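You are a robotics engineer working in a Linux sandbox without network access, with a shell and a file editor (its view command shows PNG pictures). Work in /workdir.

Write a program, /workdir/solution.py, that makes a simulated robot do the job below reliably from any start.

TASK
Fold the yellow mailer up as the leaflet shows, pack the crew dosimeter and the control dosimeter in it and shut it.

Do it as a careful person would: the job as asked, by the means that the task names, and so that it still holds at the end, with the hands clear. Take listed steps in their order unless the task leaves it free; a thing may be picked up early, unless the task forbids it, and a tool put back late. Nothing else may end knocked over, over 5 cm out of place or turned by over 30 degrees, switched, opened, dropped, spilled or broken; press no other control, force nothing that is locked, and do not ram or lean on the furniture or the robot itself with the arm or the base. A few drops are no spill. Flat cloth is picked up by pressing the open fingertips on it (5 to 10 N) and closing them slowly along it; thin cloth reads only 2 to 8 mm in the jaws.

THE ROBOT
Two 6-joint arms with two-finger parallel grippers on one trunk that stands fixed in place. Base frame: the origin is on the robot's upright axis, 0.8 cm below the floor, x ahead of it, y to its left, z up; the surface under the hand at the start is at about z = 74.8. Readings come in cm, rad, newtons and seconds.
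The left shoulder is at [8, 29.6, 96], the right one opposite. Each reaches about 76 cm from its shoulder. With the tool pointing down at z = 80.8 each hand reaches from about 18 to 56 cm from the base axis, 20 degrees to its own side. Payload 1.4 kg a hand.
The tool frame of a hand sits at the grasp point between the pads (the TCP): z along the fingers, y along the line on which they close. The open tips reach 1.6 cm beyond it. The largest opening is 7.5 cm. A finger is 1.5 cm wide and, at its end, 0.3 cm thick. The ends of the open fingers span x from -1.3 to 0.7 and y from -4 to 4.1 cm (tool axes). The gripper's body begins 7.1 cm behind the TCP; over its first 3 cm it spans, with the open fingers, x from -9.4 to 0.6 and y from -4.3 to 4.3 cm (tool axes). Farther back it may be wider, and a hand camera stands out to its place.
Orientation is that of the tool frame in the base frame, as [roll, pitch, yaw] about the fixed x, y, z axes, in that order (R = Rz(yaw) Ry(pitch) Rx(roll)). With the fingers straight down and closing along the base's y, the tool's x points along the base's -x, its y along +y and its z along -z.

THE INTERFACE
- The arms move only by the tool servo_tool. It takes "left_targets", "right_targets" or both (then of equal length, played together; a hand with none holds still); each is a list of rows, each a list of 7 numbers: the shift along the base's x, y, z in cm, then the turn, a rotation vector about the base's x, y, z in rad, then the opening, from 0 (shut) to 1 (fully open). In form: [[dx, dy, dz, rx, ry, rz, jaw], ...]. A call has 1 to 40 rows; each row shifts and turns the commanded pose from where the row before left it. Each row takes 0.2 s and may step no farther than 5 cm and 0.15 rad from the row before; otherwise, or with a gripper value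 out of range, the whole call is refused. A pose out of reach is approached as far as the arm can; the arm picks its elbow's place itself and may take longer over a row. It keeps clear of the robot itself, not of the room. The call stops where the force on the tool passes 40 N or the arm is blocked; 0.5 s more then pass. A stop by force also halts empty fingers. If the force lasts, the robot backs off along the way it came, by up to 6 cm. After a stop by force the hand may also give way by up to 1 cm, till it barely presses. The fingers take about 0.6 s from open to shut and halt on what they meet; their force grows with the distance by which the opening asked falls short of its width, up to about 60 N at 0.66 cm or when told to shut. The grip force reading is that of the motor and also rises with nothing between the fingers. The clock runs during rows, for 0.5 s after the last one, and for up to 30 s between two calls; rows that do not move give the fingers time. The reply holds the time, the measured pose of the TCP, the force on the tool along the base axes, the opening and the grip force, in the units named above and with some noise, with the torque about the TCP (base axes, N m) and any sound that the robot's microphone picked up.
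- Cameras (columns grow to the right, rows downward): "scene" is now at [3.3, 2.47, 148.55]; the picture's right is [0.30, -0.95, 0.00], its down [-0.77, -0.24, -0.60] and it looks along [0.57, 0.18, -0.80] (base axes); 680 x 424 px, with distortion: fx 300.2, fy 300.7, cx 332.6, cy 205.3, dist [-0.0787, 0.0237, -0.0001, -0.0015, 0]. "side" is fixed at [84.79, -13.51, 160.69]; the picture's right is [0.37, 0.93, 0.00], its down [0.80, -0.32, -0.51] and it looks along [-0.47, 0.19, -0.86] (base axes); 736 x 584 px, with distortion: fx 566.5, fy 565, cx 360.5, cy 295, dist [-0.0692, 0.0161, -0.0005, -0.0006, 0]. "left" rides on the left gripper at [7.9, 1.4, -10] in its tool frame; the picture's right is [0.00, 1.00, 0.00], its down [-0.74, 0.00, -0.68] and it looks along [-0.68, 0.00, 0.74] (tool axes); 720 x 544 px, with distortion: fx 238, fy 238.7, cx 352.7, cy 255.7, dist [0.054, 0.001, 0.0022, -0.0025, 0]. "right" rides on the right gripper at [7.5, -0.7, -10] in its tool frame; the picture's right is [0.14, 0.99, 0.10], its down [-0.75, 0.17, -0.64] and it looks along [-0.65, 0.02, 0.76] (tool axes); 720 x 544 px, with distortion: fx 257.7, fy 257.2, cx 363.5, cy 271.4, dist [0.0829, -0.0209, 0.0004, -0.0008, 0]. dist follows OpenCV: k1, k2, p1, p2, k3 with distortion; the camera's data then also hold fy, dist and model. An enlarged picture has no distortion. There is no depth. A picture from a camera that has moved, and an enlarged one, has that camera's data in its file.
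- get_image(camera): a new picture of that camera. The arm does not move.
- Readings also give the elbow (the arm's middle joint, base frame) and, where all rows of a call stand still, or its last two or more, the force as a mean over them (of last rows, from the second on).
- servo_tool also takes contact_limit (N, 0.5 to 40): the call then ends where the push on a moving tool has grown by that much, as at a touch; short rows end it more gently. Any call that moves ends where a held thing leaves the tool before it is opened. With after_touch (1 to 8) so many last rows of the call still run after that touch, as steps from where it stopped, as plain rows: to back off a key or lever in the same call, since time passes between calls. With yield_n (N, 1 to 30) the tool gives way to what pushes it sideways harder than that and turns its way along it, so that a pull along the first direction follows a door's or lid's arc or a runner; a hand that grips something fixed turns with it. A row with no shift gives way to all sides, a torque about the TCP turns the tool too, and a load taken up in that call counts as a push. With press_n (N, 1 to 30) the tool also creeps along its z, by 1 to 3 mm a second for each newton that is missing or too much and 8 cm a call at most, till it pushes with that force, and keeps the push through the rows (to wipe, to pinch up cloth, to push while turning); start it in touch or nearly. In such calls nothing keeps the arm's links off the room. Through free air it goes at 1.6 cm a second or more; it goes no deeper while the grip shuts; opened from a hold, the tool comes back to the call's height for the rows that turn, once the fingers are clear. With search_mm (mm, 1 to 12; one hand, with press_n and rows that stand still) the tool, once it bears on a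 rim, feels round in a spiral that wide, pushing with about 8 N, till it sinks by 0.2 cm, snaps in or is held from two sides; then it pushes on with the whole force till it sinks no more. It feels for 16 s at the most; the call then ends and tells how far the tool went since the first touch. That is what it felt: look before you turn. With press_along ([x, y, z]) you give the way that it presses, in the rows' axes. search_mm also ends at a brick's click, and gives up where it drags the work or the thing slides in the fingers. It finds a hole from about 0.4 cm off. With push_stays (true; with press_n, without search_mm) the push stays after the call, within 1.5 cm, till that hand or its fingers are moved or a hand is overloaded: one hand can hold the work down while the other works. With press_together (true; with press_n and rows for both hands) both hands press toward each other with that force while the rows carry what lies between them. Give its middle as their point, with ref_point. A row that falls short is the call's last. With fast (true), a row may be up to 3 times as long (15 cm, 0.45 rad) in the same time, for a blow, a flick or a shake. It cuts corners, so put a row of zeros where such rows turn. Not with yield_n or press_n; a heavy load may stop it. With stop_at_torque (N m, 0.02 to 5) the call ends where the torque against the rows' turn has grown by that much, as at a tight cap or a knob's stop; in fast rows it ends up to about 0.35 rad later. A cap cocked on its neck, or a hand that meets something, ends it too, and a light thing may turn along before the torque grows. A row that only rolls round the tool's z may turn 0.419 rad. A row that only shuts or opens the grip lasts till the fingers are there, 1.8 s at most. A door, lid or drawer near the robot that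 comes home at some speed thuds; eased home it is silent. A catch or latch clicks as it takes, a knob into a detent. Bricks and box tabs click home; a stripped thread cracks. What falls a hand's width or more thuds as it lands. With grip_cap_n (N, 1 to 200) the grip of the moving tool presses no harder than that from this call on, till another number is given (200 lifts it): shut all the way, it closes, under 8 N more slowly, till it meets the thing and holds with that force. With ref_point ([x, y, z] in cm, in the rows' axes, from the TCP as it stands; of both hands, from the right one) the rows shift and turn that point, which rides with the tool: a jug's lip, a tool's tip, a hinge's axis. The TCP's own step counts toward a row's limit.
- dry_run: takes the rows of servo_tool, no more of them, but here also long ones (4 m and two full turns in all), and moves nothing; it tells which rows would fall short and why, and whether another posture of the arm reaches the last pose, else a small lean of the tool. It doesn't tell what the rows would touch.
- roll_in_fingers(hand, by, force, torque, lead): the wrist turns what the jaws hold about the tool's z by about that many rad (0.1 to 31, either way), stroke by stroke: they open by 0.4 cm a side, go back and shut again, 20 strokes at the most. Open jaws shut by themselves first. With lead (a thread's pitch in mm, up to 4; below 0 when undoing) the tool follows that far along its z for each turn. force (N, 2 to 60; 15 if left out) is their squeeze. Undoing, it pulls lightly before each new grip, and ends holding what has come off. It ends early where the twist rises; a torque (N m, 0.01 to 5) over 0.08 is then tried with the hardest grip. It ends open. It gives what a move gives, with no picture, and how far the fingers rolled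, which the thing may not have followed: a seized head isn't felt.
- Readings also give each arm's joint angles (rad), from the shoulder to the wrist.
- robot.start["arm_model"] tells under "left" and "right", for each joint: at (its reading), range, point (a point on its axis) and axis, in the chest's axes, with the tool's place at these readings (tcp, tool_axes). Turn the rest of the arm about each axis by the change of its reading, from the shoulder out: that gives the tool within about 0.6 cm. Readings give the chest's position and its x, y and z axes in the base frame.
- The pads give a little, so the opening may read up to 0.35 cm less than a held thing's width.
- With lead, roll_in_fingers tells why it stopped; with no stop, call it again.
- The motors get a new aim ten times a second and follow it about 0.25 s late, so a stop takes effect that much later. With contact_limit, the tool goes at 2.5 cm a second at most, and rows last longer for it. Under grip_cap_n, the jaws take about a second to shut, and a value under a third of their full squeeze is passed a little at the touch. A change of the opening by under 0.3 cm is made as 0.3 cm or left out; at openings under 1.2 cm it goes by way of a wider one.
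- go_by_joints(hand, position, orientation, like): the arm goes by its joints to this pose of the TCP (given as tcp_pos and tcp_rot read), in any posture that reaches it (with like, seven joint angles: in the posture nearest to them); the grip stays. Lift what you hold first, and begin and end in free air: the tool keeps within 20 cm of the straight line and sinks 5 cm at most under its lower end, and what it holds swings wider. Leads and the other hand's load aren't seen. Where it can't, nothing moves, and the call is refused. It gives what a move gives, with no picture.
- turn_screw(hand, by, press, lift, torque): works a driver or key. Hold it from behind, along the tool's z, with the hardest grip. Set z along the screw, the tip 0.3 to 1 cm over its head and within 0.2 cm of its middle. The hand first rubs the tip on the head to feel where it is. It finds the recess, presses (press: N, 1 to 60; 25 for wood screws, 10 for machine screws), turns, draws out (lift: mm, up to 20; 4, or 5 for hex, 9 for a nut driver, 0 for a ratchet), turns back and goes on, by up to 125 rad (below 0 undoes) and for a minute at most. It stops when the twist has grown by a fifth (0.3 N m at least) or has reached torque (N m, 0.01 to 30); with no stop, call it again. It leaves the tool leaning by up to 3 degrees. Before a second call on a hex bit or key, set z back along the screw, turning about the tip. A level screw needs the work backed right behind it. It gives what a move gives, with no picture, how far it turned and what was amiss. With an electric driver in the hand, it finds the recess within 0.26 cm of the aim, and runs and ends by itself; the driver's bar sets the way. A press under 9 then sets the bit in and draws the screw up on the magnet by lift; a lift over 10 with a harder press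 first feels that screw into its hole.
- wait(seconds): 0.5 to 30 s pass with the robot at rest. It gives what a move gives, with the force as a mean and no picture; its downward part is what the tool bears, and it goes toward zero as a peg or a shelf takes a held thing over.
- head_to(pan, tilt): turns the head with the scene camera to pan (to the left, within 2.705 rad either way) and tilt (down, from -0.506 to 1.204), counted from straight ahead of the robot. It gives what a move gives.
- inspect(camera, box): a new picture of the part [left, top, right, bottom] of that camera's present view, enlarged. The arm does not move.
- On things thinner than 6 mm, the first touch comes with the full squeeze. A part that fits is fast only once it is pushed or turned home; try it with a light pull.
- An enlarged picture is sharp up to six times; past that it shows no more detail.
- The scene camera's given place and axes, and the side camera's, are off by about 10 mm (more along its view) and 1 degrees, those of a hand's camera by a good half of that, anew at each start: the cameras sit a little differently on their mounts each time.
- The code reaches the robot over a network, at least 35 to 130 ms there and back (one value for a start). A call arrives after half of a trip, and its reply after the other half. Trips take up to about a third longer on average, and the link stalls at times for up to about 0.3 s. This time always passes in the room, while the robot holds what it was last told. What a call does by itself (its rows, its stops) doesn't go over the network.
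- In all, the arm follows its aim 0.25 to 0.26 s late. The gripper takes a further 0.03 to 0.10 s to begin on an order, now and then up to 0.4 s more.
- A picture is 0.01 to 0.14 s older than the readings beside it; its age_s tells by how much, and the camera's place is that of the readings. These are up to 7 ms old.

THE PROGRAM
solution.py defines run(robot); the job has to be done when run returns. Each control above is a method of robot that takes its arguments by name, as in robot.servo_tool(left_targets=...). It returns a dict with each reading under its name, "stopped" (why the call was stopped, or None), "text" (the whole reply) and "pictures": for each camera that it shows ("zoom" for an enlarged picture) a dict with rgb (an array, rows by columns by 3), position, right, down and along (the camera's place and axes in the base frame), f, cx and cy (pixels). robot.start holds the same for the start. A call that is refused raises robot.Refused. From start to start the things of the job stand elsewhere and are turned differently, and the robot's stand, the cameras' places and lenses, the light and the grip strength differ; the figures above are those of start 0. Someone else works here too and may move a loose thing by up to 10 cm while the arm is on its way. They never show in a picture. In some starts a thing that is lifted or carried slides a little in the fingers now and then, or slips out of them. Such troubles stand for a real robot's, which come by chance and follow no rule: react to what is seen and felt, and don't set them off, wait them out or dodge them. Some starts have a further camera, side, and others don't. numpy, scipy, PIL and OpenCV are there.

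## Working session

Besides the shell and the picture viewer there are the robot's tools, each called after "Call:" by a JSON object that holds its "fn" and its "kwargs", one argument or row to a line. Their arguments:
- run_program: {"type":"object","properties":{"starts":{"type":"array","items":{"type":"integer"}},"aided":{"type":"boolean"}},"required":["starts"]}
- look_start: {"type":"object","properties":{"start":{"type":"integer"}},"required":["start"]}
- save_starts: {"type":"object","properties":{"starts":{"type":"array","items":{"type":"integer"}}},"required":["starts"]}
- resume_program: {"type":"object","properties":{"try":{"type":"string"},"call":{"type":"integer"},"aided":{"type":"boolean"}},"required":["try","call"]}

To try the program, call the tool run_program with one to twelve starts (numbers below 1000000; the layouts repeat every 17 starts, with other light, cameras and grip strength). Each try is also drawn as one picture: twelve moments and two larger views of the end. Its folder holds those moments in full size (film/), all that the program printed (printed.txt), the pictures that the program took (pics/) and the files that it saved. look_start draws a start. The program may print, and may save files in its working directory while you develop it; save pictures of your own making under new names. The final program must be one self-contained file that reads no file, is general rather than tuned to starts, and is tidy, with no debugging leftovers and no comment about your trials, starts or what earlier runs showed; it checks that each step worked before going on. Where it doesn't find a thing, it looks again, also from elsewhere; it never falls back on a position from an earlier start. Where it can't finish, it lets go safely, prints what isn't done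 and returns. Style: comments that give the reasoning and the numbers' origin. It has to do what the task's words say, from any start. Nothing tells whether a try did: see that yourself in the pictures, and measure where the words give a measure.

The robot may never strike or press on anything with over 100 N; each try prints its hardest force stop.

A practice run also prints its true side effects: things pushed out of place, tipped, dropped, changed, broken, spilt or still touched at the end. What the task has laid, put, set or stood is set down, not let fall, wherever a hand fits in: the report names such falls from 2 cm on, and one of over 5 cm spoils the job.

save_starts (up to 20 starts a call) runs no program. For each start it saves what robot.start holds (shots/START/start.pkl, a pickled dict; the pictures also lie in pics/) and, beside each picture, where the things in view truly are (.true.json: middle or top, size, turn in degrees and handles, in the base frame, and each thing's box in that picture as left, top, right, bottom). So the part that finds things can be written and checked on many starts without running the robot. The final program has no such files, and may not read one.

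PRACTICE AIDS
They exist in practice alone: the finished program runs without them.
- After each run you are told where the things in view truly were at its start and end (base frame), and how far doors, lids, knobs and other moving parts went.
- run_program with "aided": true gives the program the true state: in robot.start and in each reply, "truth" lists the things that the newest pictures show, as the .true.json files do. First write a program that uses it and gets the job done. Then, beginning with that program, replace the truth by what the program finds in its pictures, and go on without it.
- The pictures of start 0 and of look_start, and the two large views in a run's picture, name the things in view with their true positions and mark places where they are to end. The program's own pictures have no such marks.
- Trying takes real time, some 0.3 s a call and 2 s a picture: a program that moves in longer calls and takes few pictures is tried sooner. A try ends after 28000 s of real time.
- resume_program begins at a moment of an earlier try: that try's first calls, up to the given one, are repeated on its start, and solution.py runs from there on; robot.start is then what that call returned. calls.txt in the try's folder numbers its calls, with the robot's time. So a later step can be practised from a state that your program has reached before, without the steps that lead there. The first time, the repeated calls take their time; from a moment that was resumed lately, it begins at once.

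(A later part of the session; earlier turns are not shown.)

Call:
{"fn": "run_program", "kwargs": {
  "starts": [3],
  "aided": true
}}

```text
start 3: the program ran to its end; ended at 1 s after 7 calls; force stops 0; side effects: none; picture: runs/002_start3/film.png
truly, at the start (base frame, cm): yellow mailer middle [50.0, 9.0, 74.8], turned 88.0 degrees; crew dosimeter middle [52.1, 33.3, 75.6], turned -22.0 degrees; yellow mailer inside top [49.6, 9.0, 74.9], turned 88.0 degrees; control dosimeter middle [45.7, -19.1, 75.6], turned 24.0 degrees; yellow mailer right lid wing middle [33.9, 19.7, 74.8], turned to 0.0 degrees (shut 90.0, open 0.0); yellow mailer right back ear middle [42.4, 20.7, 74.8], turned to 0.0 degrees (shut 90.0, open 0.0); yellow mailer right inner wall middle [50.6, 25.9, 74.8], turned to 0.0 degrees (shut 90.0, open 0.0); yellow mailer right wall top middle [50.5, 23.3, 74.8], turned to 0.0 degrees (shut 90.0, open 0.0); yellow mailer right outer wall middle [50.4, 20.6, 74.8], turned to -0.0 degrees (shut 90.0, open 0.0); yellow mailer tuck flap middle [26.0, 9.9, 74.8], turned to -0.0 degrees (shut 90.0, open 0.0)
truly, at the end (base frame, cm): yellow mailer middle [50.0, 9.0, 74.8], turned 88.0 degrees; crew dosimeter middle [52.1, 33.3, 75.6], turned -22.0 degrees; yellow mailer inside top [49.6, 9.0, 74.9], turned 88.0 degrees; control dosimeter middle [45.7, -19.1, 75.6], turned 24.0 degrees; yellow mailer right lid wing middle [33.9, 19.7, 74.8], turned to 0.0 degrees (shut 90.0, open 0.0); yellow mailer right back ear middle [42.4, 20.7, 74.8], turned to 0.0 degrees (shut 90.0, open 0.0); yellow mailer right inner wall middle [50.6, 25.9, 74.8], turned to 0.0 degrees (shut 90.0, open 0.0); yellow mailer right wall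 top middle [50.5, 23.3, 74.8], turned to 0.0 degrees (shut 90.0, open 0.0); yellow mailer right outer wall middle [50.4, 20.6, 74.8], turned to -0.0 degrees (shut 90.0, open 0.0); yellow mailer tuck flap middle [26.0, 9.9, 74.8], turned to -0.0 degrees (shut 90.0, open 0.0)
truly, parts that move: yellow mailer right lid wing turns from 90 (shut) to 0 (open) degrees: 0 at the start, 0 to 0 on the way, 0 at the end; yellow mailer right back ear turns from 90 (shut) to 0 (open) degrees: 0 at the start, 0 to 0 on the way, 0 at the end; yellow mailer right inner wall turns from 90 (shut) to 0 (open) degrees: 0 at the start, 0 to 0 on the way, 0 at the end; yellow mailer right wall top turns from 90 (shut) to 0 (open) degrees: 0 at the start, 0 to 0 on the way, 0 at the end; yellow mailer right outer wall turns from 90 (shut) to 0 (open) degrees: -0 at the start, -0 to -0 on the way, -0 at the end; yellow mailer tuck flap turns from 90 (shut) to 0 (open) degrees: -0 at the start, -0 to -0 on the way, -0 at the end
, "moves": "turns", "axis": [1.0, -0.04, 0.0], "pivot": [50.5, 23.5, 74.8], "now": 0.0, "shut_open": [90.0, 0.0]}, {"name": "yellow mailer right wall top", "centre": [50.5, 23.3, 74.8], "moves": "turns", "axis": [1.0, -0.04, 0.0], "pivot": [50.5, 23.0, 74.8], "now": 0.0, "shut_open": [90.0, 0.0]}, {"name": "yellow mailer right outer wall", "centre": [50.4, 20.6, 74.8], "moves": "turns", "axis": [1.0, -0.04, 0.0], "pivot": [50.3, 18.1, 74.8], "now": -0.0, "shut_open": [90.0, 0.0]}, {"name": "yellow mailer tuck flap", "centre": [26.0, 9.9, 74.8], "handles": [[24.6, 9.9, 74.8]], "moves": "turns", "axis": [0.04, 1.0, 0.0], "pivot": [28.2, 9.8, 74.8], "now": -0.0, "shut_open": [90.0, 0.0]}]
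2.90 times; it has an f, cx and cy of its own
[{"name": "yellow mailer", "centre": [50.0, 9.0, 74.8], "size": [18.2, 11.4, 0.2], "yaw": 88.0, "tilt": 0, "foot_top_z": [74.7, 74.9]}, {"name": "crew dosimeter", "centre": [52.1, 33.3, 75.6], "size": [8.3, 4.7, 1.7], "yaw": -22.0, "tilt": 0, "foot_top_z": [74.7, 76.5]}, {"name": "yellow mailer inside", "top": [49.6, 9.0, 74.9], "size": [14.3, 8.9], "yaw": 88.0}, {"name": "control dosimeter", "centre": [45.7, -19.1, 75.6], "size": [8.3, 4.7, 1.7], "yaw": 24.0, "tilt": 0, "foot_top_z": [74.7, 76.5]}, {"name": "yellow mailer right lid wing", "centre": [33.9, 19.7, 74.8], "handles": [[32.7, 21.3, 74.8]], "moves": "turns", "axis": [1.0, -0.04, 0.0], "pivot": [34.1, 17.9, 74.8], "now": 0.0, "shut_open": [90.0, 0.0]}, {"name": "yellow mailer right back ear", "centre": [42.4, 20.7, 74.8], "handles": [[42.8, 22.7, 74.8]], "moves": "turns", "axis": [1.0, -0.04, 0.0], "pivot": [42.1, 18.2, 74.8], "now": 0.0, "shut_open": [90.0, 0.0]}, {"name": "yellow mailer right inner wall", "centre": [50.6, 25.9, 74.8], "handles": [[50.7, 27.5, 74.8]], "moves": "turns", "axis": [1.0, -0.04, 0.0], "pivot": [50.5, 23.5, 74.8], "now": 0.0, "shut_open": [90.0, 0.0]}, {"name": "yellow mailer right wall top", "centre": [50.5, 23.3, 74.8], "moves": "turns", "axis": [1.0, -0.04, 0.0], "pivot": [50.5, 23.0, 74.8], "now": 0.0, "shut_open": [90.0, 0.0]}, {"name": "yellow mailer right outer wall", "centre": [50.4, 20.6, 74.8], "moves": "turns", "axis": [1.0, -0.04, 0.0], "pivot": [50.3, 18.1, 74.8], "now": -0.0, "shut_open": [90.0, 0.0]}, {"name": "yellow mailer tuck flap", "centre": [26.0, 9.9, 74.8], "handles": [[24.6, 9.9, 74.8]], "moves": "turns", "axis": [0.04, 1.0, 0.0], "pivot": [28.2, 9.8, 74.8], "now": -0.0, "shut_open": [90.0, 0.0]}]
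['Refused', 'start']
```

```bash
cd /workdir; ls -R runs/002_start3; cat runs/002_start3/calls.txt; python3 - <<'E'
from PIL import Image
import glob
fs=sorted(glob.glob('/workdir/runs/002_start3/pics/*zoom*.png'))
for f in fs: print(f,Image.open(f).size)
ims=[Image.open(f) for f in fs[1:5]]
w,h=ims[0].size
W=Image.new('RGB',(w*2,h*2))
for i,im in enumerate(ims): W.paste(im,((i%2)*w,(i//2)*h))
W.save('/tmp/a.png')
E
```

```text
runs/002_start3:
calls.txt
film
film.png
pics
printed.txt
solution.py

runs/002_start3/film:
00_0s.png
01_0s.png
02_0s.png
03_0s.png
04_0s.png
05_0s.png
06_1s.png
07_1s.png
08_1s.png
09_1s.png
10_1s.png
11_1s.png

runs/002_start3/pics:
000_left.json
000_left.png
000_right.json
000_right.png
000_scene.json
000_scene.png
000_side.json
000_side.png
001_zoom.json
001_zoom.png
002_zoom.json
002_zoom.png
003_zoom.json
003_zoom.png
004_zoom.json
004_zoom.png
005_zoom.json
005_zoom.png
006_zoom.json
006_zoom.png
007_zoom.json
007_zoom.png
1 0.1 s inspect
2 0.2 s inspect
3 0.3 s inspect
4 0.5 s inspect
5 0.6 s inspect
6 0.7 s inspect
7 0.8 s inspect
/workdir/runs/002_start3/pics/001_zoom.png (736, 582)
/workdir/runs/002_start3/pics/002_zoom.png (680, 423)
/workdir/runs/002_start3/pics/003_zoom.png (680, 423)
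/workdir/runs/002_start3/pics/004_zoom.png (680, 423)
/workdir/runs/002_start3/pics/005_zoom.png (680, 423)
/workdir/runs/002_start3/pics/006_zoom.png (680, 423)
/workdir/runs/002_start3/pics/007_zoom.png (736, 582)
```

View /tmp/a.png

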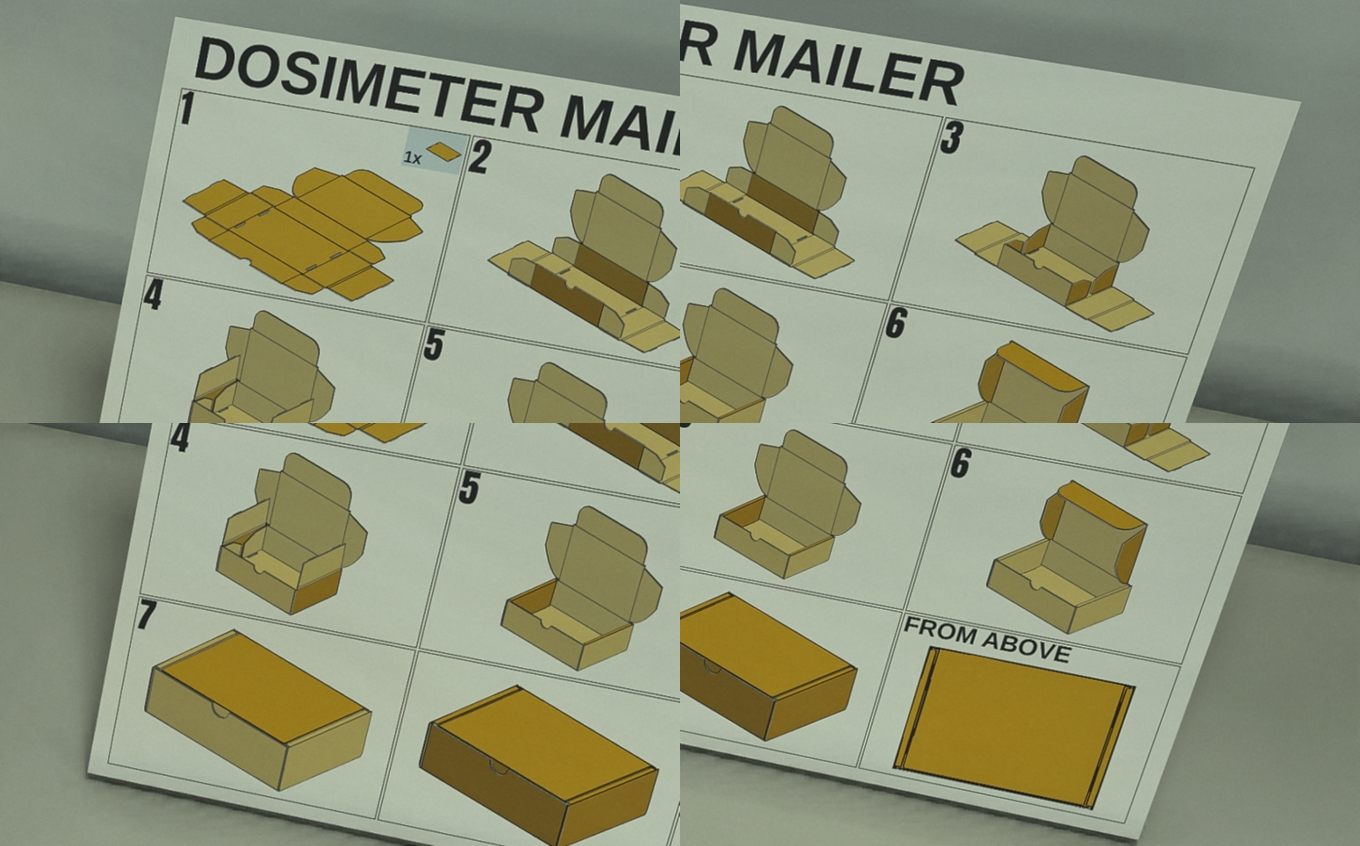

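View /workdir/runs/002_start3/pics/007_zoom.png

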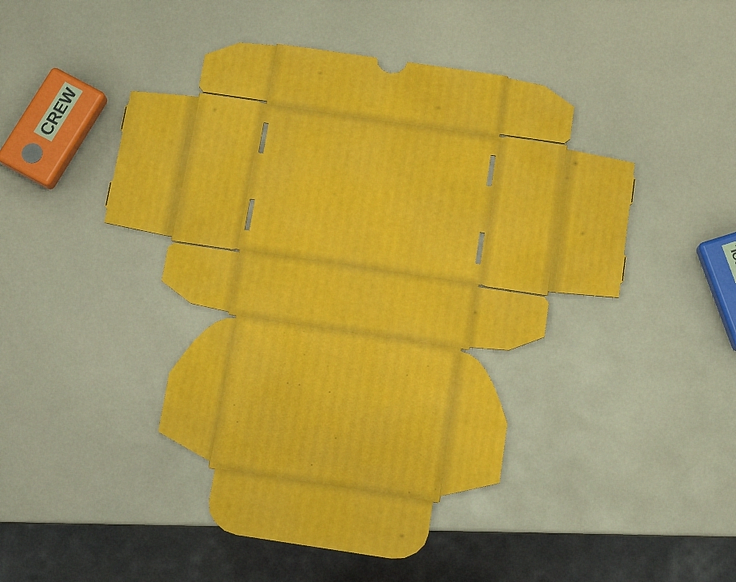

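View /workdir/runs/002_start3/film.png

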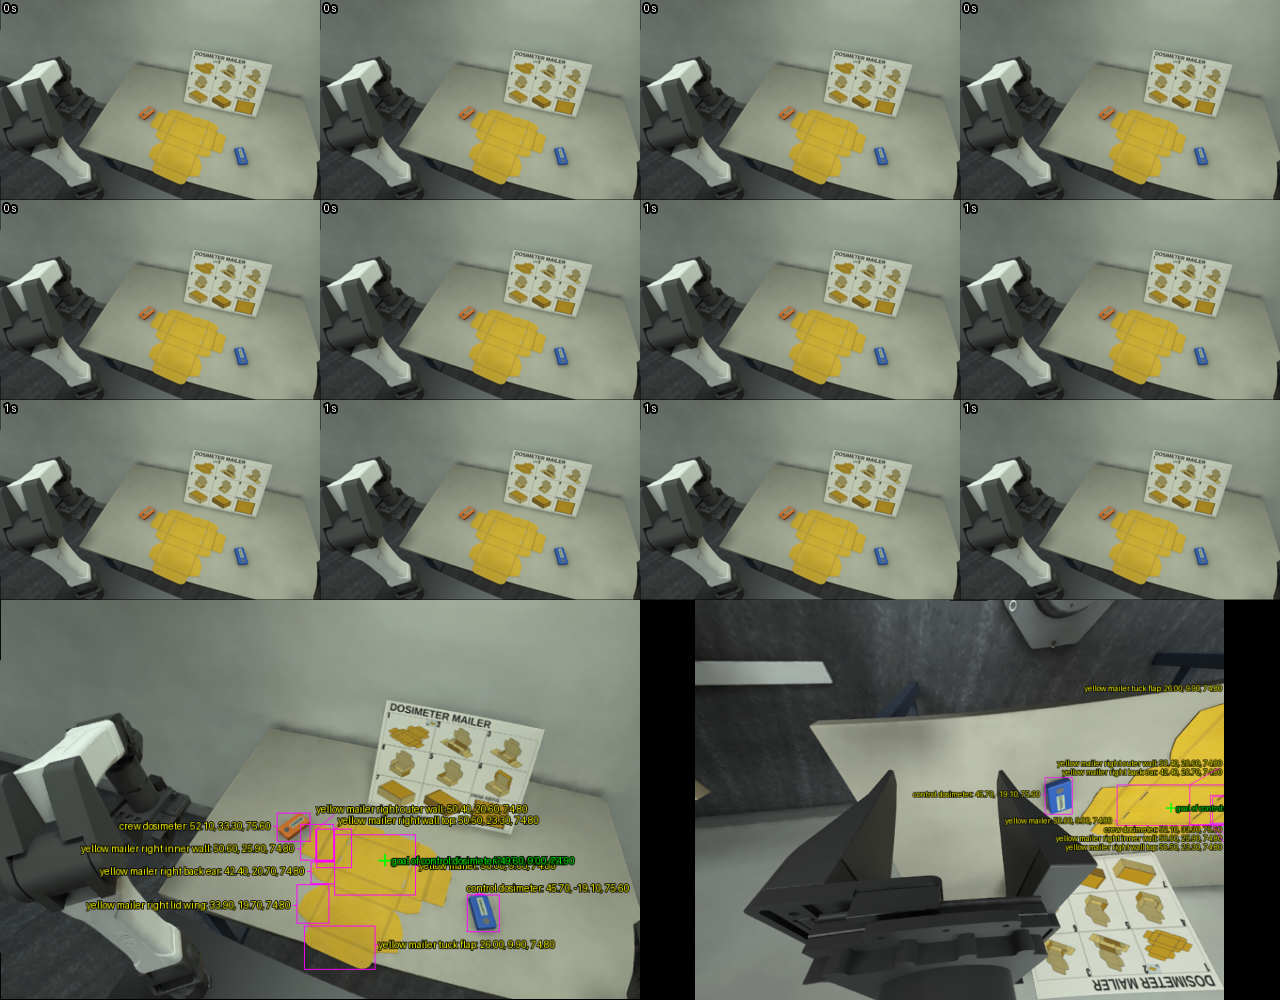

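```bash
cd /workdir; cat > /tmp/t.py <<'E'
import json,glob,pickle,numpy as np
np.set_printoptions(precision=2,suppress=True,linewidth=200)
for s in range(17):
    T={}
    for f in glob.glob(f'shots/{s}/pics/*.true.json'):
        for t in json.load(open(f))['things']: T[t['name']]=t
    m=T['yellow mailer']; c=np.array(m['centre']); a=np.radians(m['yaw'])
    R=np.array([[np.cos(a),-np.sin(a),0],[np.sin(a),np.cos(a),0],[0,0,1]])
    print(s,m['size'],T['yellow mailer inside']['size'], (np.array(T['yellow mailer inside']['top'])-c)@R)
    if s<5:
      for n,t in sorted(T.items()):
        if 'pivot' in t:
            print('   %-20s'%n[14:],'c',((np.array(t['centre'])-c)@R)[:2],'p',((np.array(t['pivot'])-c)@R)[:2],'h',[((np.array(h)-c)@R)[:2] for h in t.get('handles',[])])
E
python3 /tmp/t.py
```

```text
0 [18.8, 11.8, 0.2] [14.9, 9.2] [0.02 0.45 0.1 ]
   back wall            c [-0.03  8.42] p [-0.    5.91] h []
   front wall           c [-0.01 -8.33] p [ 0.   -5.91] h []
   left back ear        c [-11.76   8.23] p [-9.2   8.38] h [array([-13.93,   7.92])]
   left front ear       c [-11.78  -8.2 ] p [-9.19 -8.36] h [array([-13.92,  -7.84])]
   left inner wall      c [-17.32   0.06] p [-14.91   0.04] h [array([-18.94,  -0.  ])]
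   left lid wing        c [-10.48  16.9 ] p [-8.57 16.54] h [array([-11.94,  18.22])]
   left outer wall      c [-11.95   0.04] p [-9.44  0.06] h []
   left wall top        c [-14.68   0.03] p [-14.37   0.06] h []
   lid                  c [ 0.03 16.65] p [-0.01 10.83] h []
   right back ear       c [11.78  8.2 ] p [9.15 8.45] h [array([13.87,  7.93])]
   right front ear      c [11.76 -8.23] p [ 9.2  -8.38] h [array([13.88, -7.83])]
   tuck flap            c [-0.02 24.62] p [-0.02 22.43] h [array([ 0.04, 25.96])]
1 [15.8, 11.9, 0.2] [11.8, 9.3] [0.04 0.45 0.1 ]
   back wall            c [0.03 8.75] p [-0.06  6.02] h []
   front wall           c [ 0.12 -8.58] p [ 0.11 -5.89] h []
   left back ear        c [-10.26   8.58] p [-7.64  8.78] h [array([-12.41,   8.03])]
   left front ear       c [-10.15  -8.52] p [-7.56 -8.77] h [array([-12.27,  -8.08])]
   left lid wing        c [-9.23 17.52] p [-7.15 17.17] h [array([-10.97,  18.87])]
   lid                  c [-0.1  17.33] p [-0.02 11.53] h []
   right back ear       c [10.2   8.65] p [7.66 8.81] h [array([12.32,  8.21])]
   right front ear      c [10.32 -8.45] p [ 7.7  -8.65] h [array([12.47, -7.9 ])]
   right lid wing       c [ 9.04 17.67] p [ 7.03 17.29] h [array([10.8 , 18.92])]
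   right outer wall     c [10.73  0.13] p [7.95 0.08] h []
   right wall top       c [13.65  0.12] p [13.43  0.14] h []
   tuck flap            c [-0.11 25.63] p [-0.08 23.16] h [array([-0.11, 27.24])]
2 [16.4, 12.9, 0.2] [12.4, 10.3] [-0.06  0.51  0.1 ]
   back wall            c [0.04 9.12] p [0.05 6.51] h []
   front wall           c [-0.13 -9.01] p [-0.05 -6.41] h []
   left back ear        c [-10.8    8.98] p [-7.98  9.18] h [array([-13.03,   8.63])]
   left front ear       c [-10.84  -8.77] p [-8.05 -9.06] h [array([-13.12,  -8.41])]
   left outer wall      c [-10.82   0.06] p [-8.21  0.07] h []
   left wall top        c [-13.72   0.16] p [-13.42   0.14] h []
   right back ear       c [10.84  8.87] p [7.95 9.07] h [array([13.13,  8.51])]
   right front ear      c [10.7  -8.97] p [ 7.88 -9.17] h [array([12.94, -8.52])]
   right inner wall     c [16.44 -0.05] p [13.83 -0.06] h [array([18.14, -0.07])]
   right lid wing       c [ 9.4  18.29] p [ 7.47 17.92] h [array([11.1 , 19.67])]
   right outer wall     c [10.82 -0.06] p [8.22 0.03] h []
   right wall top       c [13.63 -0.05] p [13.33 -0.03] h []
3 [18.2, 11.4, 0.2] [14.3, 8.9] [-0.01  0.4   0.1 ]
   right back ear       c [11.43  8.  ] p [8.92 8.22] h [array([13.44,  7.67])]
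   right inner wall     c [16.91 -0.01] p [14.51  0.01] h [array([18.51, -0.05])]
   right lid wing       c [10.13 16.46] p [ 8.34 16.2 ] h [array([11.69, 17.72])]
   right outer wall     c [11.61  0.01] p [9.1  0.02] h []
   right wall top       c [14.31 -0.  ] p [14.01 -0.01] h []
   tuck flap            c [ 0.06 24.02] p [ 0.04 21.81] h [array([ 0.01, 25.42])]
4 [15.6, 12.7, 0.2] [11.6, 10.1] [-0.02  0.51  0.1 ]
   back wall            c [0.02 9.24] p [0.07 6.38] h []
   left back ear        c [-10.31   9.11] p [-7.5   9.35] h [array([-12.56,   8.6 ])]
   left inner wall      c [-16.76   0.13] p [-13.97   0.06] h [array([-18.8 ,   0.07])]
   left lid wing        c [-9.03 18.65] p [-6.87 18.22] h [array([-10.89,  20.06])]
   left outer wall      c [-10.6    0.12] p [-7.81  0.04] h []
   left wall top        c [-13.68   0.13] p [-13.46   0.07] h []
   lid                  c [ 0.09 18.29] p [ 0.1  12.03] h []
   right back ear       c [10.45  8.98] p [7.61 9.25] h [array([12.6 ,  8.55])]
   right lid wing       c [ 9.26 18.56] p [ 7.1  18.16] h [array([11.11, 19.91])]
   right outer wall     c [10.67  0.  ] p [ 7.81 -0.04] h []
   right wall top       c [13.75 -0.01] p [13.56 -0.05] h []
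   tuck flap            c [ 0.12 27.02] p [ 0.08 24.55] h [array([ 0.13, 28.77])]
5 [16.9, 11.0, 0.2] [13.0, 8.4] [0.  0.4 0.1]
6 [16.6, 12.8, 0.2] [12.7, 10.2] [0.09 0.49 0.1 ]
7 [18.0, 12.2, 0.2] [14.1, 9.6] [-0.01  0.42  0.1 ]
8 [17.1, 12.2, 0.2] [13.2, 9.6] [0.03 0.41 0.1 ]
9 [16.4, 12.7, 0.2] [12.5, 10.2] [-0.03  0.42  0.1 ]
10 [17.1, 12.6, 0.2] [13.2, 10.0] [-0.06  0.5   0.1 ]
11 [18.3, 11.5, 0.2] [14.4, 8.9] [0.07 0.41 0.1 ]
12 [17.4, 10.6, 0.2] [13.5, 8.0] [0.02 0.36 0.1 ]
13 [17.3, 12.5, 0.2] [13.3, 9.9] [-0.05  0.4   0.1 ]
14 [17.7, 11.9, 0.2] [13.8, 9.3] [-0.09  0.41  0.1 ]
15 [17.0, 11.2, 0.2] [13.1, 8.6] [-0.03  0.36  0.1 ]
16 [18.4, 11.8, 0.2] [14.4, 9.3] [-0.07  0.44  0.1 ]
```

```bash
cd /workdir; pip list 2>/dev/null | head -50; which gcc g++ cc clang; python3 -V
cat > solution.py <<'E'
import numpy as np, json, time
def run(robot):
    def show(r,tag):
        print(tag,r['t'],r['stopped'],'L',r['left_tcp_pos'],r['left_tcp_rot'],r['left_contact_force'],'R',r['right_tcp_pos'],r['right_tcp_rot'],r['right_contact_force'],list(r['pictures']),len(r.get('truth',[])),time.time()%1000)
    show(robot.start,'start')
    r=robot.servo_tool(left_targets=[[1,-3,0,0,0,0,1]]*10,right_targets=[[0.5,2.5,0,0,0,0,0]]*10); show(r,'mv')
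    print(r['text']); print([k for k in r])
    for i in range(3):
        r=robot.servo_tool(left_targets=[[0,0,0,0,0,0,1]]*2,right_targets=[[0,0,0,0,0,0,0]]*2); show(r,'still')
    for i in range(5):
        r=robot.servo_tool(left_targets=[[0,0,0.2,0,0,0,1]],right_targets=[[0.2,0,0,0,0,0,0]]); show(r,'up')
    for i in range(8):
        r=robot.servo_tool(left_targets=[[0,0,-0.2,0,0,0,1]],right_targets=[[-0.2,0,0,0,0,0,0]]); show(r,'dn')
    r=robot.head_to(pan=0,tilt=1.1); show(r,'head')
    r=robot.dry_run(left_targets=[[40,0,0,0,0,0,1]]); print(r['text'])
    r=robot.servo_tool(left_targets=[[1,-1,1,0,-0.1,0,1]]*10,right_targets=[[1,1,1,0.1,0,0,0]]*10); show(r,'mv')
    r=robot.get_image(camera='scene'); show(r,'img')
    r=robot.inspect(camera='scene',box=[200,80,480,260]); show(r,'img')
    r=robot.get_image(camera='right'); show(r,'img')
    r=robot.inspect(camera='side',box=[200,100,520,360]); show(r,'img')
E
```

```text
Python 3.13.15which: no gcc in (/usr/local/sbin:/usr/local/bin:/usr/sbin:/usr/bin:/sbin:/bin)
which: no g++ in (/usr/local/sbin:/usr/local/bin:/usr/sbin:/usr/bin:/sbin:/bin)
which: no cc in (/usr/local/sbin:/usr/local/bin:/usr/sbin:/usr/bin:/sbin:/bin)
which: no clang in (/usr/local/sbin:/usr/local/bin:/usr/sbin:/usr/bin:/sbin:/bin)
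```

Call:
{"fn": "run_program", "kwargs": {
  "starts": [3],
  "aided": true
}}

```text
start 3: the program crashed; ended at 20 s after 21 calls; force stops 0; side effects: none; picture: runs/003_start3/film.png
truly, at the start (base frame, cm): yellow mailer middle [50.0, 9.0, 74.8], turned 88.0 degrees; crew dosimeter middle [52.1, 33.3, 75.6], turned -22.0 degrees; yellow mailer inside top [49.6, 9.0, 74.9], turned 88.0 degrees; control dosimeter middle [45.7, -19.1, 75.6], turned 24.0 degrees; yellow mailer right lid wing middle [33.9, 19.7, 74.8], turned to 0.0 degrees (shut 90.0, open 0.0); yellow mailer right back ear middle [42.4, 20.7, 74.8], turned to 0.0 degrees (shut 90.0, open 0.0); yellow mailer right inner wall middle [50.6, 25.9, 74.8], turned to 0.0 degrees (shut 90.0, open 0.0); yellow mailer right wall top middle [50.5, 23.3, 74.8], turned to 0.0 degrees (shut 90.0, open 0.0); yellow mailer right outer wall middle [50.4, 20.6, 74.8], turned to -0.0 degrees (shut 90.0, open 0.0); yellow mailer tuck flap middle [26.0, 9.9, 74.8], turned to -0.0 degrees (shut 90.0, open 0.0)
truly, at the end (base frame, cm): yellow mailer middle [50.0, 9.0, 74.8], turned 88.0 degrees; crew dosimeter middle [52.1, 33.3, 75.6], turned -22.0 degrees; yellow mailer inside top [49.6, 9.0, 74.9], turned 88.0 degrees; control dosimeter middle [45.7, -19.1, 75.6], turned 24.0 degrees; yellow mailer back wall middle [41.8, 9.3, 74.8], turned to -0.0 degrees (shut 90.0, open 0.0); yellow mailer left back ear middle [41.6, -2.1, 74.8], turned to 0.0 degrees (shut 90.0, open 0.0); yellow mailer lid middle [33.8, 9.6, 74.8], turned to -0.0 degrees (shut 90.0, open 0.0); yellow mailer left inner wall middle [49.4, -7.9, 74.8], turned to 0.0 degrees (shut 90.0, open 0.0); yellow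 mailer left wall top middle [49.5, -5.2, 74.8], turned to 0.0 degrees (shut 90.0, open 0.0); yellow mailer right back ear middle [42.4, 20.7, 74.8], turned to 0.0 degrees (shut 90.0, open 0.0); yellow mailer left outer wall middle [49.6, -2.6, 74.8], turned to -0.0 degrees (shut 90.0, open 0.0); yellow mailer right outer wall middle [50.4, 20.6, 74.8], turned to -0.0 degrees (shut 90.0, open 0.0); yellow mailer right lid wing middle [33.9, 19.7, 74.8], turned to 0.0 degrees (shut 90.0, open 0.0); yellow mailer left lid wing middle [33.2, -0.5, 74.8], turned to 0.0 degrees (shut 90.0, open 0.0); yellow mailer front wall middle [58.2, 8.7, 74.8], turned to 0.0 degrees (shut 90.0, open 0.0); yellow mailer right wall top middle [50.5, 23.3, 74.8], turned to 0.0 degrees (shut 90.0, open 0.0)
truly, parts that move: yellow mailer right lid wing turns from 90 (shut) to 0 (open) degrees: 0 at the start, 0 to 0 on the way, 0 at the end; yellow mailer right back ear turns from 90 (shut) to 0 (open) degrees: 0 at the start, 0 to 0 on the way, 0 at the end; yellow mailer right inner wall turns from 90 (shut) to 0 (open) degrees: 0 at the start, 0 to 0 on the way, 0 at the end; yellow mailer right wall top turns from 90 (shut) to 0 (open) degrees: 0 at the start, 0 to 0 on the way, 0 at the end; yellow mailer right outer wall turns from 90 (shut) to 0 (open) degrees: -0 at the start, -0 to -0 on the way, -0 at the end; yellow mailer tuck flap turns from 90 (shut) to 0 (open) degrees: -0 at the start, -0 to -0 on the way, -0 at the end; yellow mailer lid turns from 90 (shut) to 0 (open) degrees: -0 at the start, -0 to -0 on the way, -0 at the end; yellow mailer back wall turns from 90 (shut) to 0 (open) degrees: -0 at the start, -0 to -0 on the way, -0 at the end
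, 96.81] [-3.136, -0.004, 3.142] [0.8, 0.3, 0.5] R [34.58, -17.59, 95.78] [3.138, -0.002, -3.141] [1.2, 0.1, -0.6] [] 16 856.47385430336
dn 11.2 None L [33.28, 19.47, 96.55] [-3.138, -0.009, -3.141] [1.0, -0.2, 0.8] R [34.39, -17.65, 95.68] [3.14, -0.007, 3.142] [2.5, 1.3, 1.1] [] 16 856.9966289997101
dn 12.0 None L [33.21, 19.43, 96.4] [-3.14, -0.011, -3.141] [0.1, -0.3, -0.8] R [34.12, -17.77, 95.64] [3.142, -0.011, 3.142] [1.4, 0.8, 0.3] [] 16 857.8447144031525
dn 12.8 None L [33.25, 19.42, 96.23] [-3.138, -0.009, -3.141] [1.0, 0.1, 0.4] R [33.8, -17.84, 95.64] [-3.14, -0.012, 3.142] [1.4, 0.7, 0.5] [] 16 858.4166102409363
dn 13.7 None L [33.17, 19.44, 95.99] [-3.14, -0.011, -3.141] [0.4, -0.5, 0.3] R [33.6, -17.88, 95.67] [-3.14, -0.014, -3.142] [0.3, -0.5, 0.9] [] 16 858.9711618423462
dn 14.4 None L [33.28, 19.41, 95.89] [-3.138, -0.007, -3.141] [-0.1, 0.6, 0.4] R [33.49, -17.88, 95.72] [-3.14, -0.014, -3.142] [1.4, 0.3, 0.7] [] 16 859.5158162117004
dn 15.2 None L [33.24, 19.43, 95.72] [-3.138, -0.009, -3.141] [-0.2, 0.8, 0.1] R [33.21, -17.95, 95.71] [-3.14, -0.016, -3.142] [0.9, -0.3, 0.4] [] 16 860.060786485672
dn 16.1 None L [33.31, 19.43, 95.53] [-3.138, -0.005, -3.14] [-0.4, 0.5, 0.0] R [32.94, -17.94, 95.77] [-3.14, -0.016, -3.142] [0.6, 0.8, -0.2] [] 16 860.5855133533478
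head 17.4 None L [33.21, 19.46, 95.49] [-3.138, -0.009, -3.14] [-0.2, 0.6, 0.7] R [32.94, -17.94, 95.77] [-3.14, -0.017, -3.141] [1.0, 0.5, 0.3] [] 16 861.3972632884979
left hand would fall short: row 1 (row 1: joint 4 at its end (1 is at the shoulder); short by 27.1 cm and 0.0 rad; no clear posture reaches the last pose from here)
mv 20.1 None L [43.38, 9.59, 105.05] [3.126, 0.989, 3.141] [-1.3, 0.8, -1.1] R [42.9, -8.17, 105.6] [2.152, -0.007, -3.133] [-2.6, 1.4, -1.3] [] 16 863.5292172431946
Traceback (most recent call last):
  File "solution.py", line 17, in run
    r=robot.get_image(camera='scene'); show(r,'img')
                                       ~~~~^^^^^^^^^
  File "solution.py", line 4, in show
    print(tag,r['t'],r['stopped'],'L',r['left_tcp_pos'],r['left_tcp_rot'],r['left_contact_force'],'R',r['right_tcp_pos'],r['right_tcp_rot'],r['right_contact_force'],list(r['pictures']),len(r.get('truth',[])),time.time()%1000)
              ~^^^^^
KeyError: 't'
```

```bash
cd /workdir; head -40 runs/003_start3/printed.txt; ls runs/003_start3/pics
```

```text
start 0.0 None L [23.32, 49.55, 95.9] [3.133, -0.004, 3.142] [0.3, -0.5, -0.1] R [28.63, -42.96, 95.73] [-3.134, -0.007, 3.14] [0.1, -0.9, -0.5] ['scene', 'right', 'left', 'side'] 10 849.3733997344971
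mv 2.6 None L [33.36, 19.49, 96.0] [-3.136, -0.002, 3.141] [-1.4, 0.9, -1.4] R [33.59, -17.8, 95.68] [3.14, -0.004, -3.141] [-0.9, -1.1, -1.3] [] 16 851.1465661525726
t: 2.6
left_tcp_pos: [33.36, 19.49, 96.0]
left_tcp_rot: [-3.136, -0.002, 3.141]
left_contact_force: [-1.4, 0.9, -1.4]
left_torque: [-0.05, -0.04, -0.02]
left_finger_gap: 7.5
left_grip_force: 0.1
left_joint angles: [0.318, 0.239, 0.0, 1.637, 1.265, 1.566, 0.318]
left_elbow: [13.79, 27.4, 121.6]
right_tcp_pos: [33.59, -17.8, 95.68]
right_tcp_rot: [3.14, -0.004, -3.141]
right_contact_force: [-0.9, -1.1, -1.3]
right_torque: [0.01, -0.01, 0.04]
right_finger_gap: 0.0
right_grip_force: 38.7
right_joint angles: [0.363, 0.274, 0.0, 1.604, 1.265, 1.567, 0.361]
right_elbow: [14.61, -26.79, 121.39]
left joints allow a turn about the tool's z of: [2.443, -1.745]
right joints allow a turn about the tool's z of: [1.745, -2.443]
chest position: [0.0, 0.01, 96.0]
chest axes: [[1.0, 0.0, 0.0], [0.0, 1.0, 0.0], [0.0, 0.0, 1.0]]
head pan, tilt: [0.377, 0.864]
['stopped', 'text', 't', 'left_tcp_pos', 'left_tcp_rot', 'left_contact_force', 'left_torque', 'left_finger_gap', 'left_grip_force', 'left_joint angles', 'left_elbow', 'right_tcp_pos', 'right_tcp_rot', 'right_contact_force', 'right_torque', 'right_finger_gap', 'right_grip_force', 'right_joint angles', 'right_elbow', "left joints allow a turn about the tool's z of", "right joints allow a turn about the tool's z of", 'chest position', 'chest axes', 'head pan, tilt', 'truth', 'pictures']
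still 3.6 None L [33.41, 19.48, 96.0] [-3.135, 0.0, -3.141] [-0.4, 0.8, -0.1] R [33.64, -17.81, 95.68] [3.138, -0.002, -3.141] [0.5, -1.0, 0.1] [] 16 851.749208688736
still 4.6 None L [33.41, 19.48, 96.0] [-3.135, 0.0, -3.141] [-0.6, 0.8, -0.3] R [33.64, -17.81, 95.68] [3.138, -0.002, -3.141] [-1.0, 0.3, -0.7] [] 16 852.4328889846802
still 5.6 None L [33.41, 19.48, 96.0] [-3.135, 0.0, -3.141] [-0.2, -0.1, -0.3] R [33.64, -17.81, 95.68] [3.138, -0.002, -3.141] [-0.4, 0.0, -1.4] [] 16 853.048273563385
up 6.4 None L [33.4, 19.46, 96.2] [-3.136, -0.002, -3.141] [-1.4, -0.1, -0.6] R [33.8, -17.8, 95.67] [3.14, -0.004, -3.141] [-0.9, -0.3, -0.7] [] 16 853.9174451828003
up 7.2 None L [33.47, 19.44, 96.38] [-3.136, -0.002, -3.141] [-1.6, 0.7, -0.1] R [34.12, -17.75, 95.81] [3.138, 0.0, 3.14] [0.0, 0.1, 0.8] [] 16 854.4671177864075
up 8.0 None L [33.46, 19.42, 96.51] [-3.136, -0.002, -3.141] [-0.2, 0.1, -0.6] R [34.2, -17.71, 95.71] [3.14, -0.003, 3.14] [-1.0, -0.3, -0.6] [] 16 854.9636240005493
up 8.8 None L [33.39, 19.45, 96.59] [-3.136, -0.005, 3.142] [-0.7, 0.0, -0.3] R [34.39, -17.71, 95.72] [3.14, -0.003, 3.14] [-0.3, -0.2, 0.2] [] 16 855.4468388557434
up 9.6 None L [33.4, 19.41, 96.87] [-3.136, -0.005, 3.142] [-0.8, -0.2, 0.3] R [34.59, -17.64, 95.77] [3.138, -0.002, 3.14] [0.2, 0.7, -0.1] [] 16 855.9363718032837
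dn 10.4 None L [33.38, 19.39, 96.81] [-3.136, -0.004, 3.142] [0.8, 0.3, 0.5] R [34.58, -17.59, 95.78] [3.138, -0.002, -3.141] [1.2, 0.1, -0.6] [] 16 856.47385430336
dn 11.2 None L [33.28, 19.47, 96.55] [-3.138, -0.009, -3.141] [1.0, -0.2, 0.8] R [34.39, -17.65, 95.68] [3.14, -0.007, 3.142] [2.5, 1.3, 1.1] [] 16 856.9966289997101
dn 12.0 None L [33.21, 19.43, 96.4] [-3.14, -0.011, -3.141] [0.1, -0.3, -0.8] R [34.12, -17.77, 95.64] [3.142, -0.011, 3.142] [1.4, 0.8, 0.3] [] 16 857.8447144031525
dn 12.8 None L [33.25, 19.42, 96.23] [-3.138, -0.009, -3.141] [1.0, 0.1, 0.4] R [33.8, -17.84, 95.64] [-3.14, -0.012, 3.142] [1.4, 0.7, 0.5] [] 16 858.4166102409363
dn 13.7 None L [33.17, 19.44, 95.99] [-3.14, -0.011, -3.141] [0.4, -0.5, 0.3] R [33.6, -17.88, 95.67] [-3.14, -0.014, -3.142] [0.3, -0.5, 0.9] [] 16 858.9711618423462
dn 14.4 None L [33.28, 19.41, 95.89] [-3.138, -0.007, -3.141] [-0.1, 0.6, 0.4] R [33.49, -17.88, 95.72] [-3.14, -0.014, -3.142] [1.4, 0.3, 0.7] [] 16 859.5158162117004
dn 15.2 None L [33.24, 19.43, 95.72] [-3.138, -0.009, -3.141] [-0.2, 0.8, 0.1] R [33.21, -17.95, 95.71] [-3.14, -0.016, -3.142] [0.9, -0.3, 0.4] [] 16 860.060786485672
000_left.json
000_left.png
000_right.json
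000_right.png
000_scene.json
000_scene.png
000_side.json
000_side.png
024_scene.json
024_scene.png
```

View /workdir/runs/003_start3/film.png

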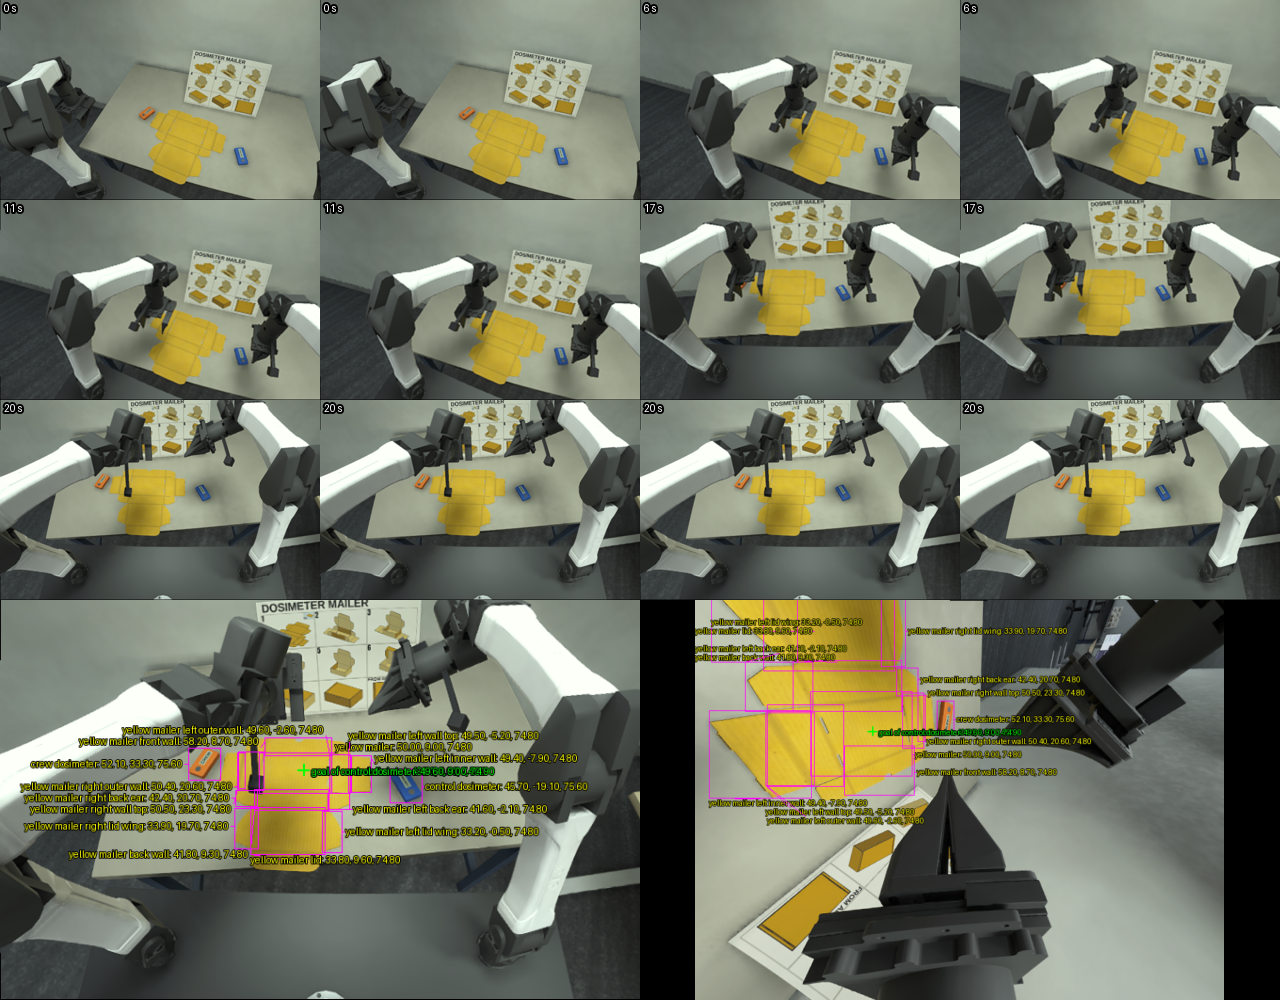

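```bash
mkdir -p /workdir/dev; cd /workdir/dev; cat > base.py <<'E'
import numpy as np, json, time, cv2
from scipy.spatial.transform import Rotation as Rot
np.set_printoptions(precision=2, suppress=True, linewidth=200)
HANDS=('left','right')
def unit(v):
    v=np.asarray(v,float); return v/np.linalg.norm(v)
def rot(axis,deg): return Rot.from_rotvec(unit(axis)*np.radians(deg)).as_matrix()
X,Y,Z=np.eye(3)
DOWN=np.diag([-1.,1,-1])
def frame(z,x):
    z=unit(z); x=unit(np.asarray(x,float)-z*np.dot(x,z)); return np.c_[x,np.cross(z,x),z]
class Arms:
    def __init__(s,robot):
        s.robot=robot; s.last=robot.start
        if 'left_tcp_pos' not in s.last: s.last=robot.wait(seconds=0.5)
        s.cmd={h:s.pose(h) for h in HANDS}
        s.jaw={h:min(1,max(0,s.last[h+'_finger_gap']/7.5)) for h in HANDS}
        s.T={}
    def pose(s,h):
        return np.array(s.last[h+'_tcp_pos'],float),Rot.from_euler('xyz',s.last[h+'_tcp_rot']).as_matrix()
    def force(s,h): return np.array(s.last[h+'_contact_force'],float)
    def go(s,speed=15,turn=0.6,hold=0,tag='',**kw):
        paths={h:kw.pop(h) for h in HANDS if h in kw}
        paths={h:(p if isinstance(p,list) else [p]) for h,p in paths.items()}
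        n=max(len(p) for p in paths.values())
        cur={h:(*s.cmd[h],s.jaw[h]) for h in paths}
        rows={h:[] for h in paths}; ends={h:[] for h in paths}
        for i in range(n):
            seg={}; k=1
            for h,p in paths.items():
                w=p[min(i,len(p)-1)]; w=tuple(w)+(None,)*(3-len(w))
                p0,R0,j0=cur[h]
                p1=p0 if w[0] is None else np.asarray(w[0],float); R1=R0 if w[1] is None else w[1]; j1=j0 if w[2] is None else w[2]
                rv=Rot.from_matrix(R1@R0.T).as_rotvec()
                k=max(k,int(np.ceil(np.linalg.norm(p1-p0)/(speed*.2)-1e-6)),int(np.ceil(np.linalg.norm(rv)/(turn*.2)-1e-6)))
                seg[h]=(p0,R0,j0,p1-p0,rv,j1); cur[h]=(p1,R1,j1)
            for h,(p0,R0,j0,d,rv,j1) in seg.items():
                for m in range(1,k+1):
                    j=j0+(j1-j0)*m/k
                    rows[h].append([*map(float,d/k),*map(float,rv/k),float(np.clip(j,0,1))])
                    ends[h].append((p0+d*m/k,Rot.from_rotvec(rv*m/k).as_matrix()@R0,j))
        for h in paths:
            for _ in range(hold): rows[h].append([0.]*6+[rows[h][-1][6]]); ends[h].append(ends[h][-1])
        N=len(rows[h])
        for a in range(0,N,40):
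            s.last=s.robot.servo_tool(**{h+'_targets':rows[h][a:a+40] for h in paths},**kw)
            for h in paths:
                e=ends[h][min(a+40,N)-1]; s.cmd[h]=e[:2]; s.jaw[h]=e[2]
            if s.last['stopped']:
                print('STOPPED',s.last['stopped'])
                for h in paths: s.cmd[h]=s.pose(h)
                break
        s.log(tag,list(paths))
        return s.last['stopped']
    def log(s,tag,hs=HANDS):
        r=s.last; out=f"{r['t']:.1f} {tag}"
        for h in hs:
            p,R=s.pose(h)
            out+=f" | {h[0]} {p} e{p-s.cmd[h][0]} a{np.degrees(Rot.from_matrix(R@s.cmd[h][1].T).as_rotvec()).round(1)} F{r[h+'_contact_force']} g{r[h+'_finger_gap']}"
        known=('t:','left_','right_','left joints','right joints','chest','head pan')
        ex=[l for l in r['text'].split('\n') if not l.startswith(known)]
        print(out,*ex)
    def truth(s,r):
        for t in r.get('truth',[]): s.T[t['name'].replace('yellow mailer ','')]=t
        return r
    def pic(s,cam,box=None):
        r=s.robot.get_image(camera=cam) if box is None else s.robot.inspect(camera=cam,box=[int(b) for b in box])
        s.truth(r)
        return r
E
cat > mk.sh <<'E'
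#!/bin/bash
cd /workdir/dev; cat "$@" > ../solution.py; python3 -m py_compile ../solution.py
E
chmod +x mk.sh
cat > e1.py <<'E'
def run(robot):
    A=Arms(robot)
    robot.head_to(pan=0,tilt=0.9)
    r=A.pic('scene'); c=r['pictures']['scene']
    def zoom(P,hw=85):
        d=P-c['position']; u=c['cx']+c['f']*d@c['right']/(d@c['along']); v=c['cy']+c['f']*d@c['down']/(d@c['along'])
        A.pic('scene',[u-hw,v-hw*.62,u+hw,v+hw*.62]); print('POSE',json.dumps([x.tolist() for x in A.pose('right')]))
    P=np.array([38,3,105.]); v=unit(P-c['position'])
    # tool x toward the camera, then tool y toward the camera
    R1=frame([0,1,0],-v); R2=rot(Y,-90)@R1
    A.go(right=([35,-20,108],DOWN,1),speed=20)
    A.go(right=(P,R1,1),speed=20,hold=2); zoom(P-[0,6,0])
    A.go(right=(P,R1,0),hold=4); zoom(P-[0,6,0]); zoom(P-[0,1,0],45)
    A.pic('right')
    A.go(right=(P,R2,0),hold=2); zoom(P-[0,8,0],130); zoom(P-[0,3,0],55)
    A.go(right=(P,R2,1),hold=4); zoom(P-[0,3,0],55)
    R3=rot(Y,45)@R1
    A.go(right=(P,R3,1),hold=4); zoom(P-[0,6,0])
    A.pic('side')
E
./mk.sh base.py e1.py
```

```text
(no output)
```

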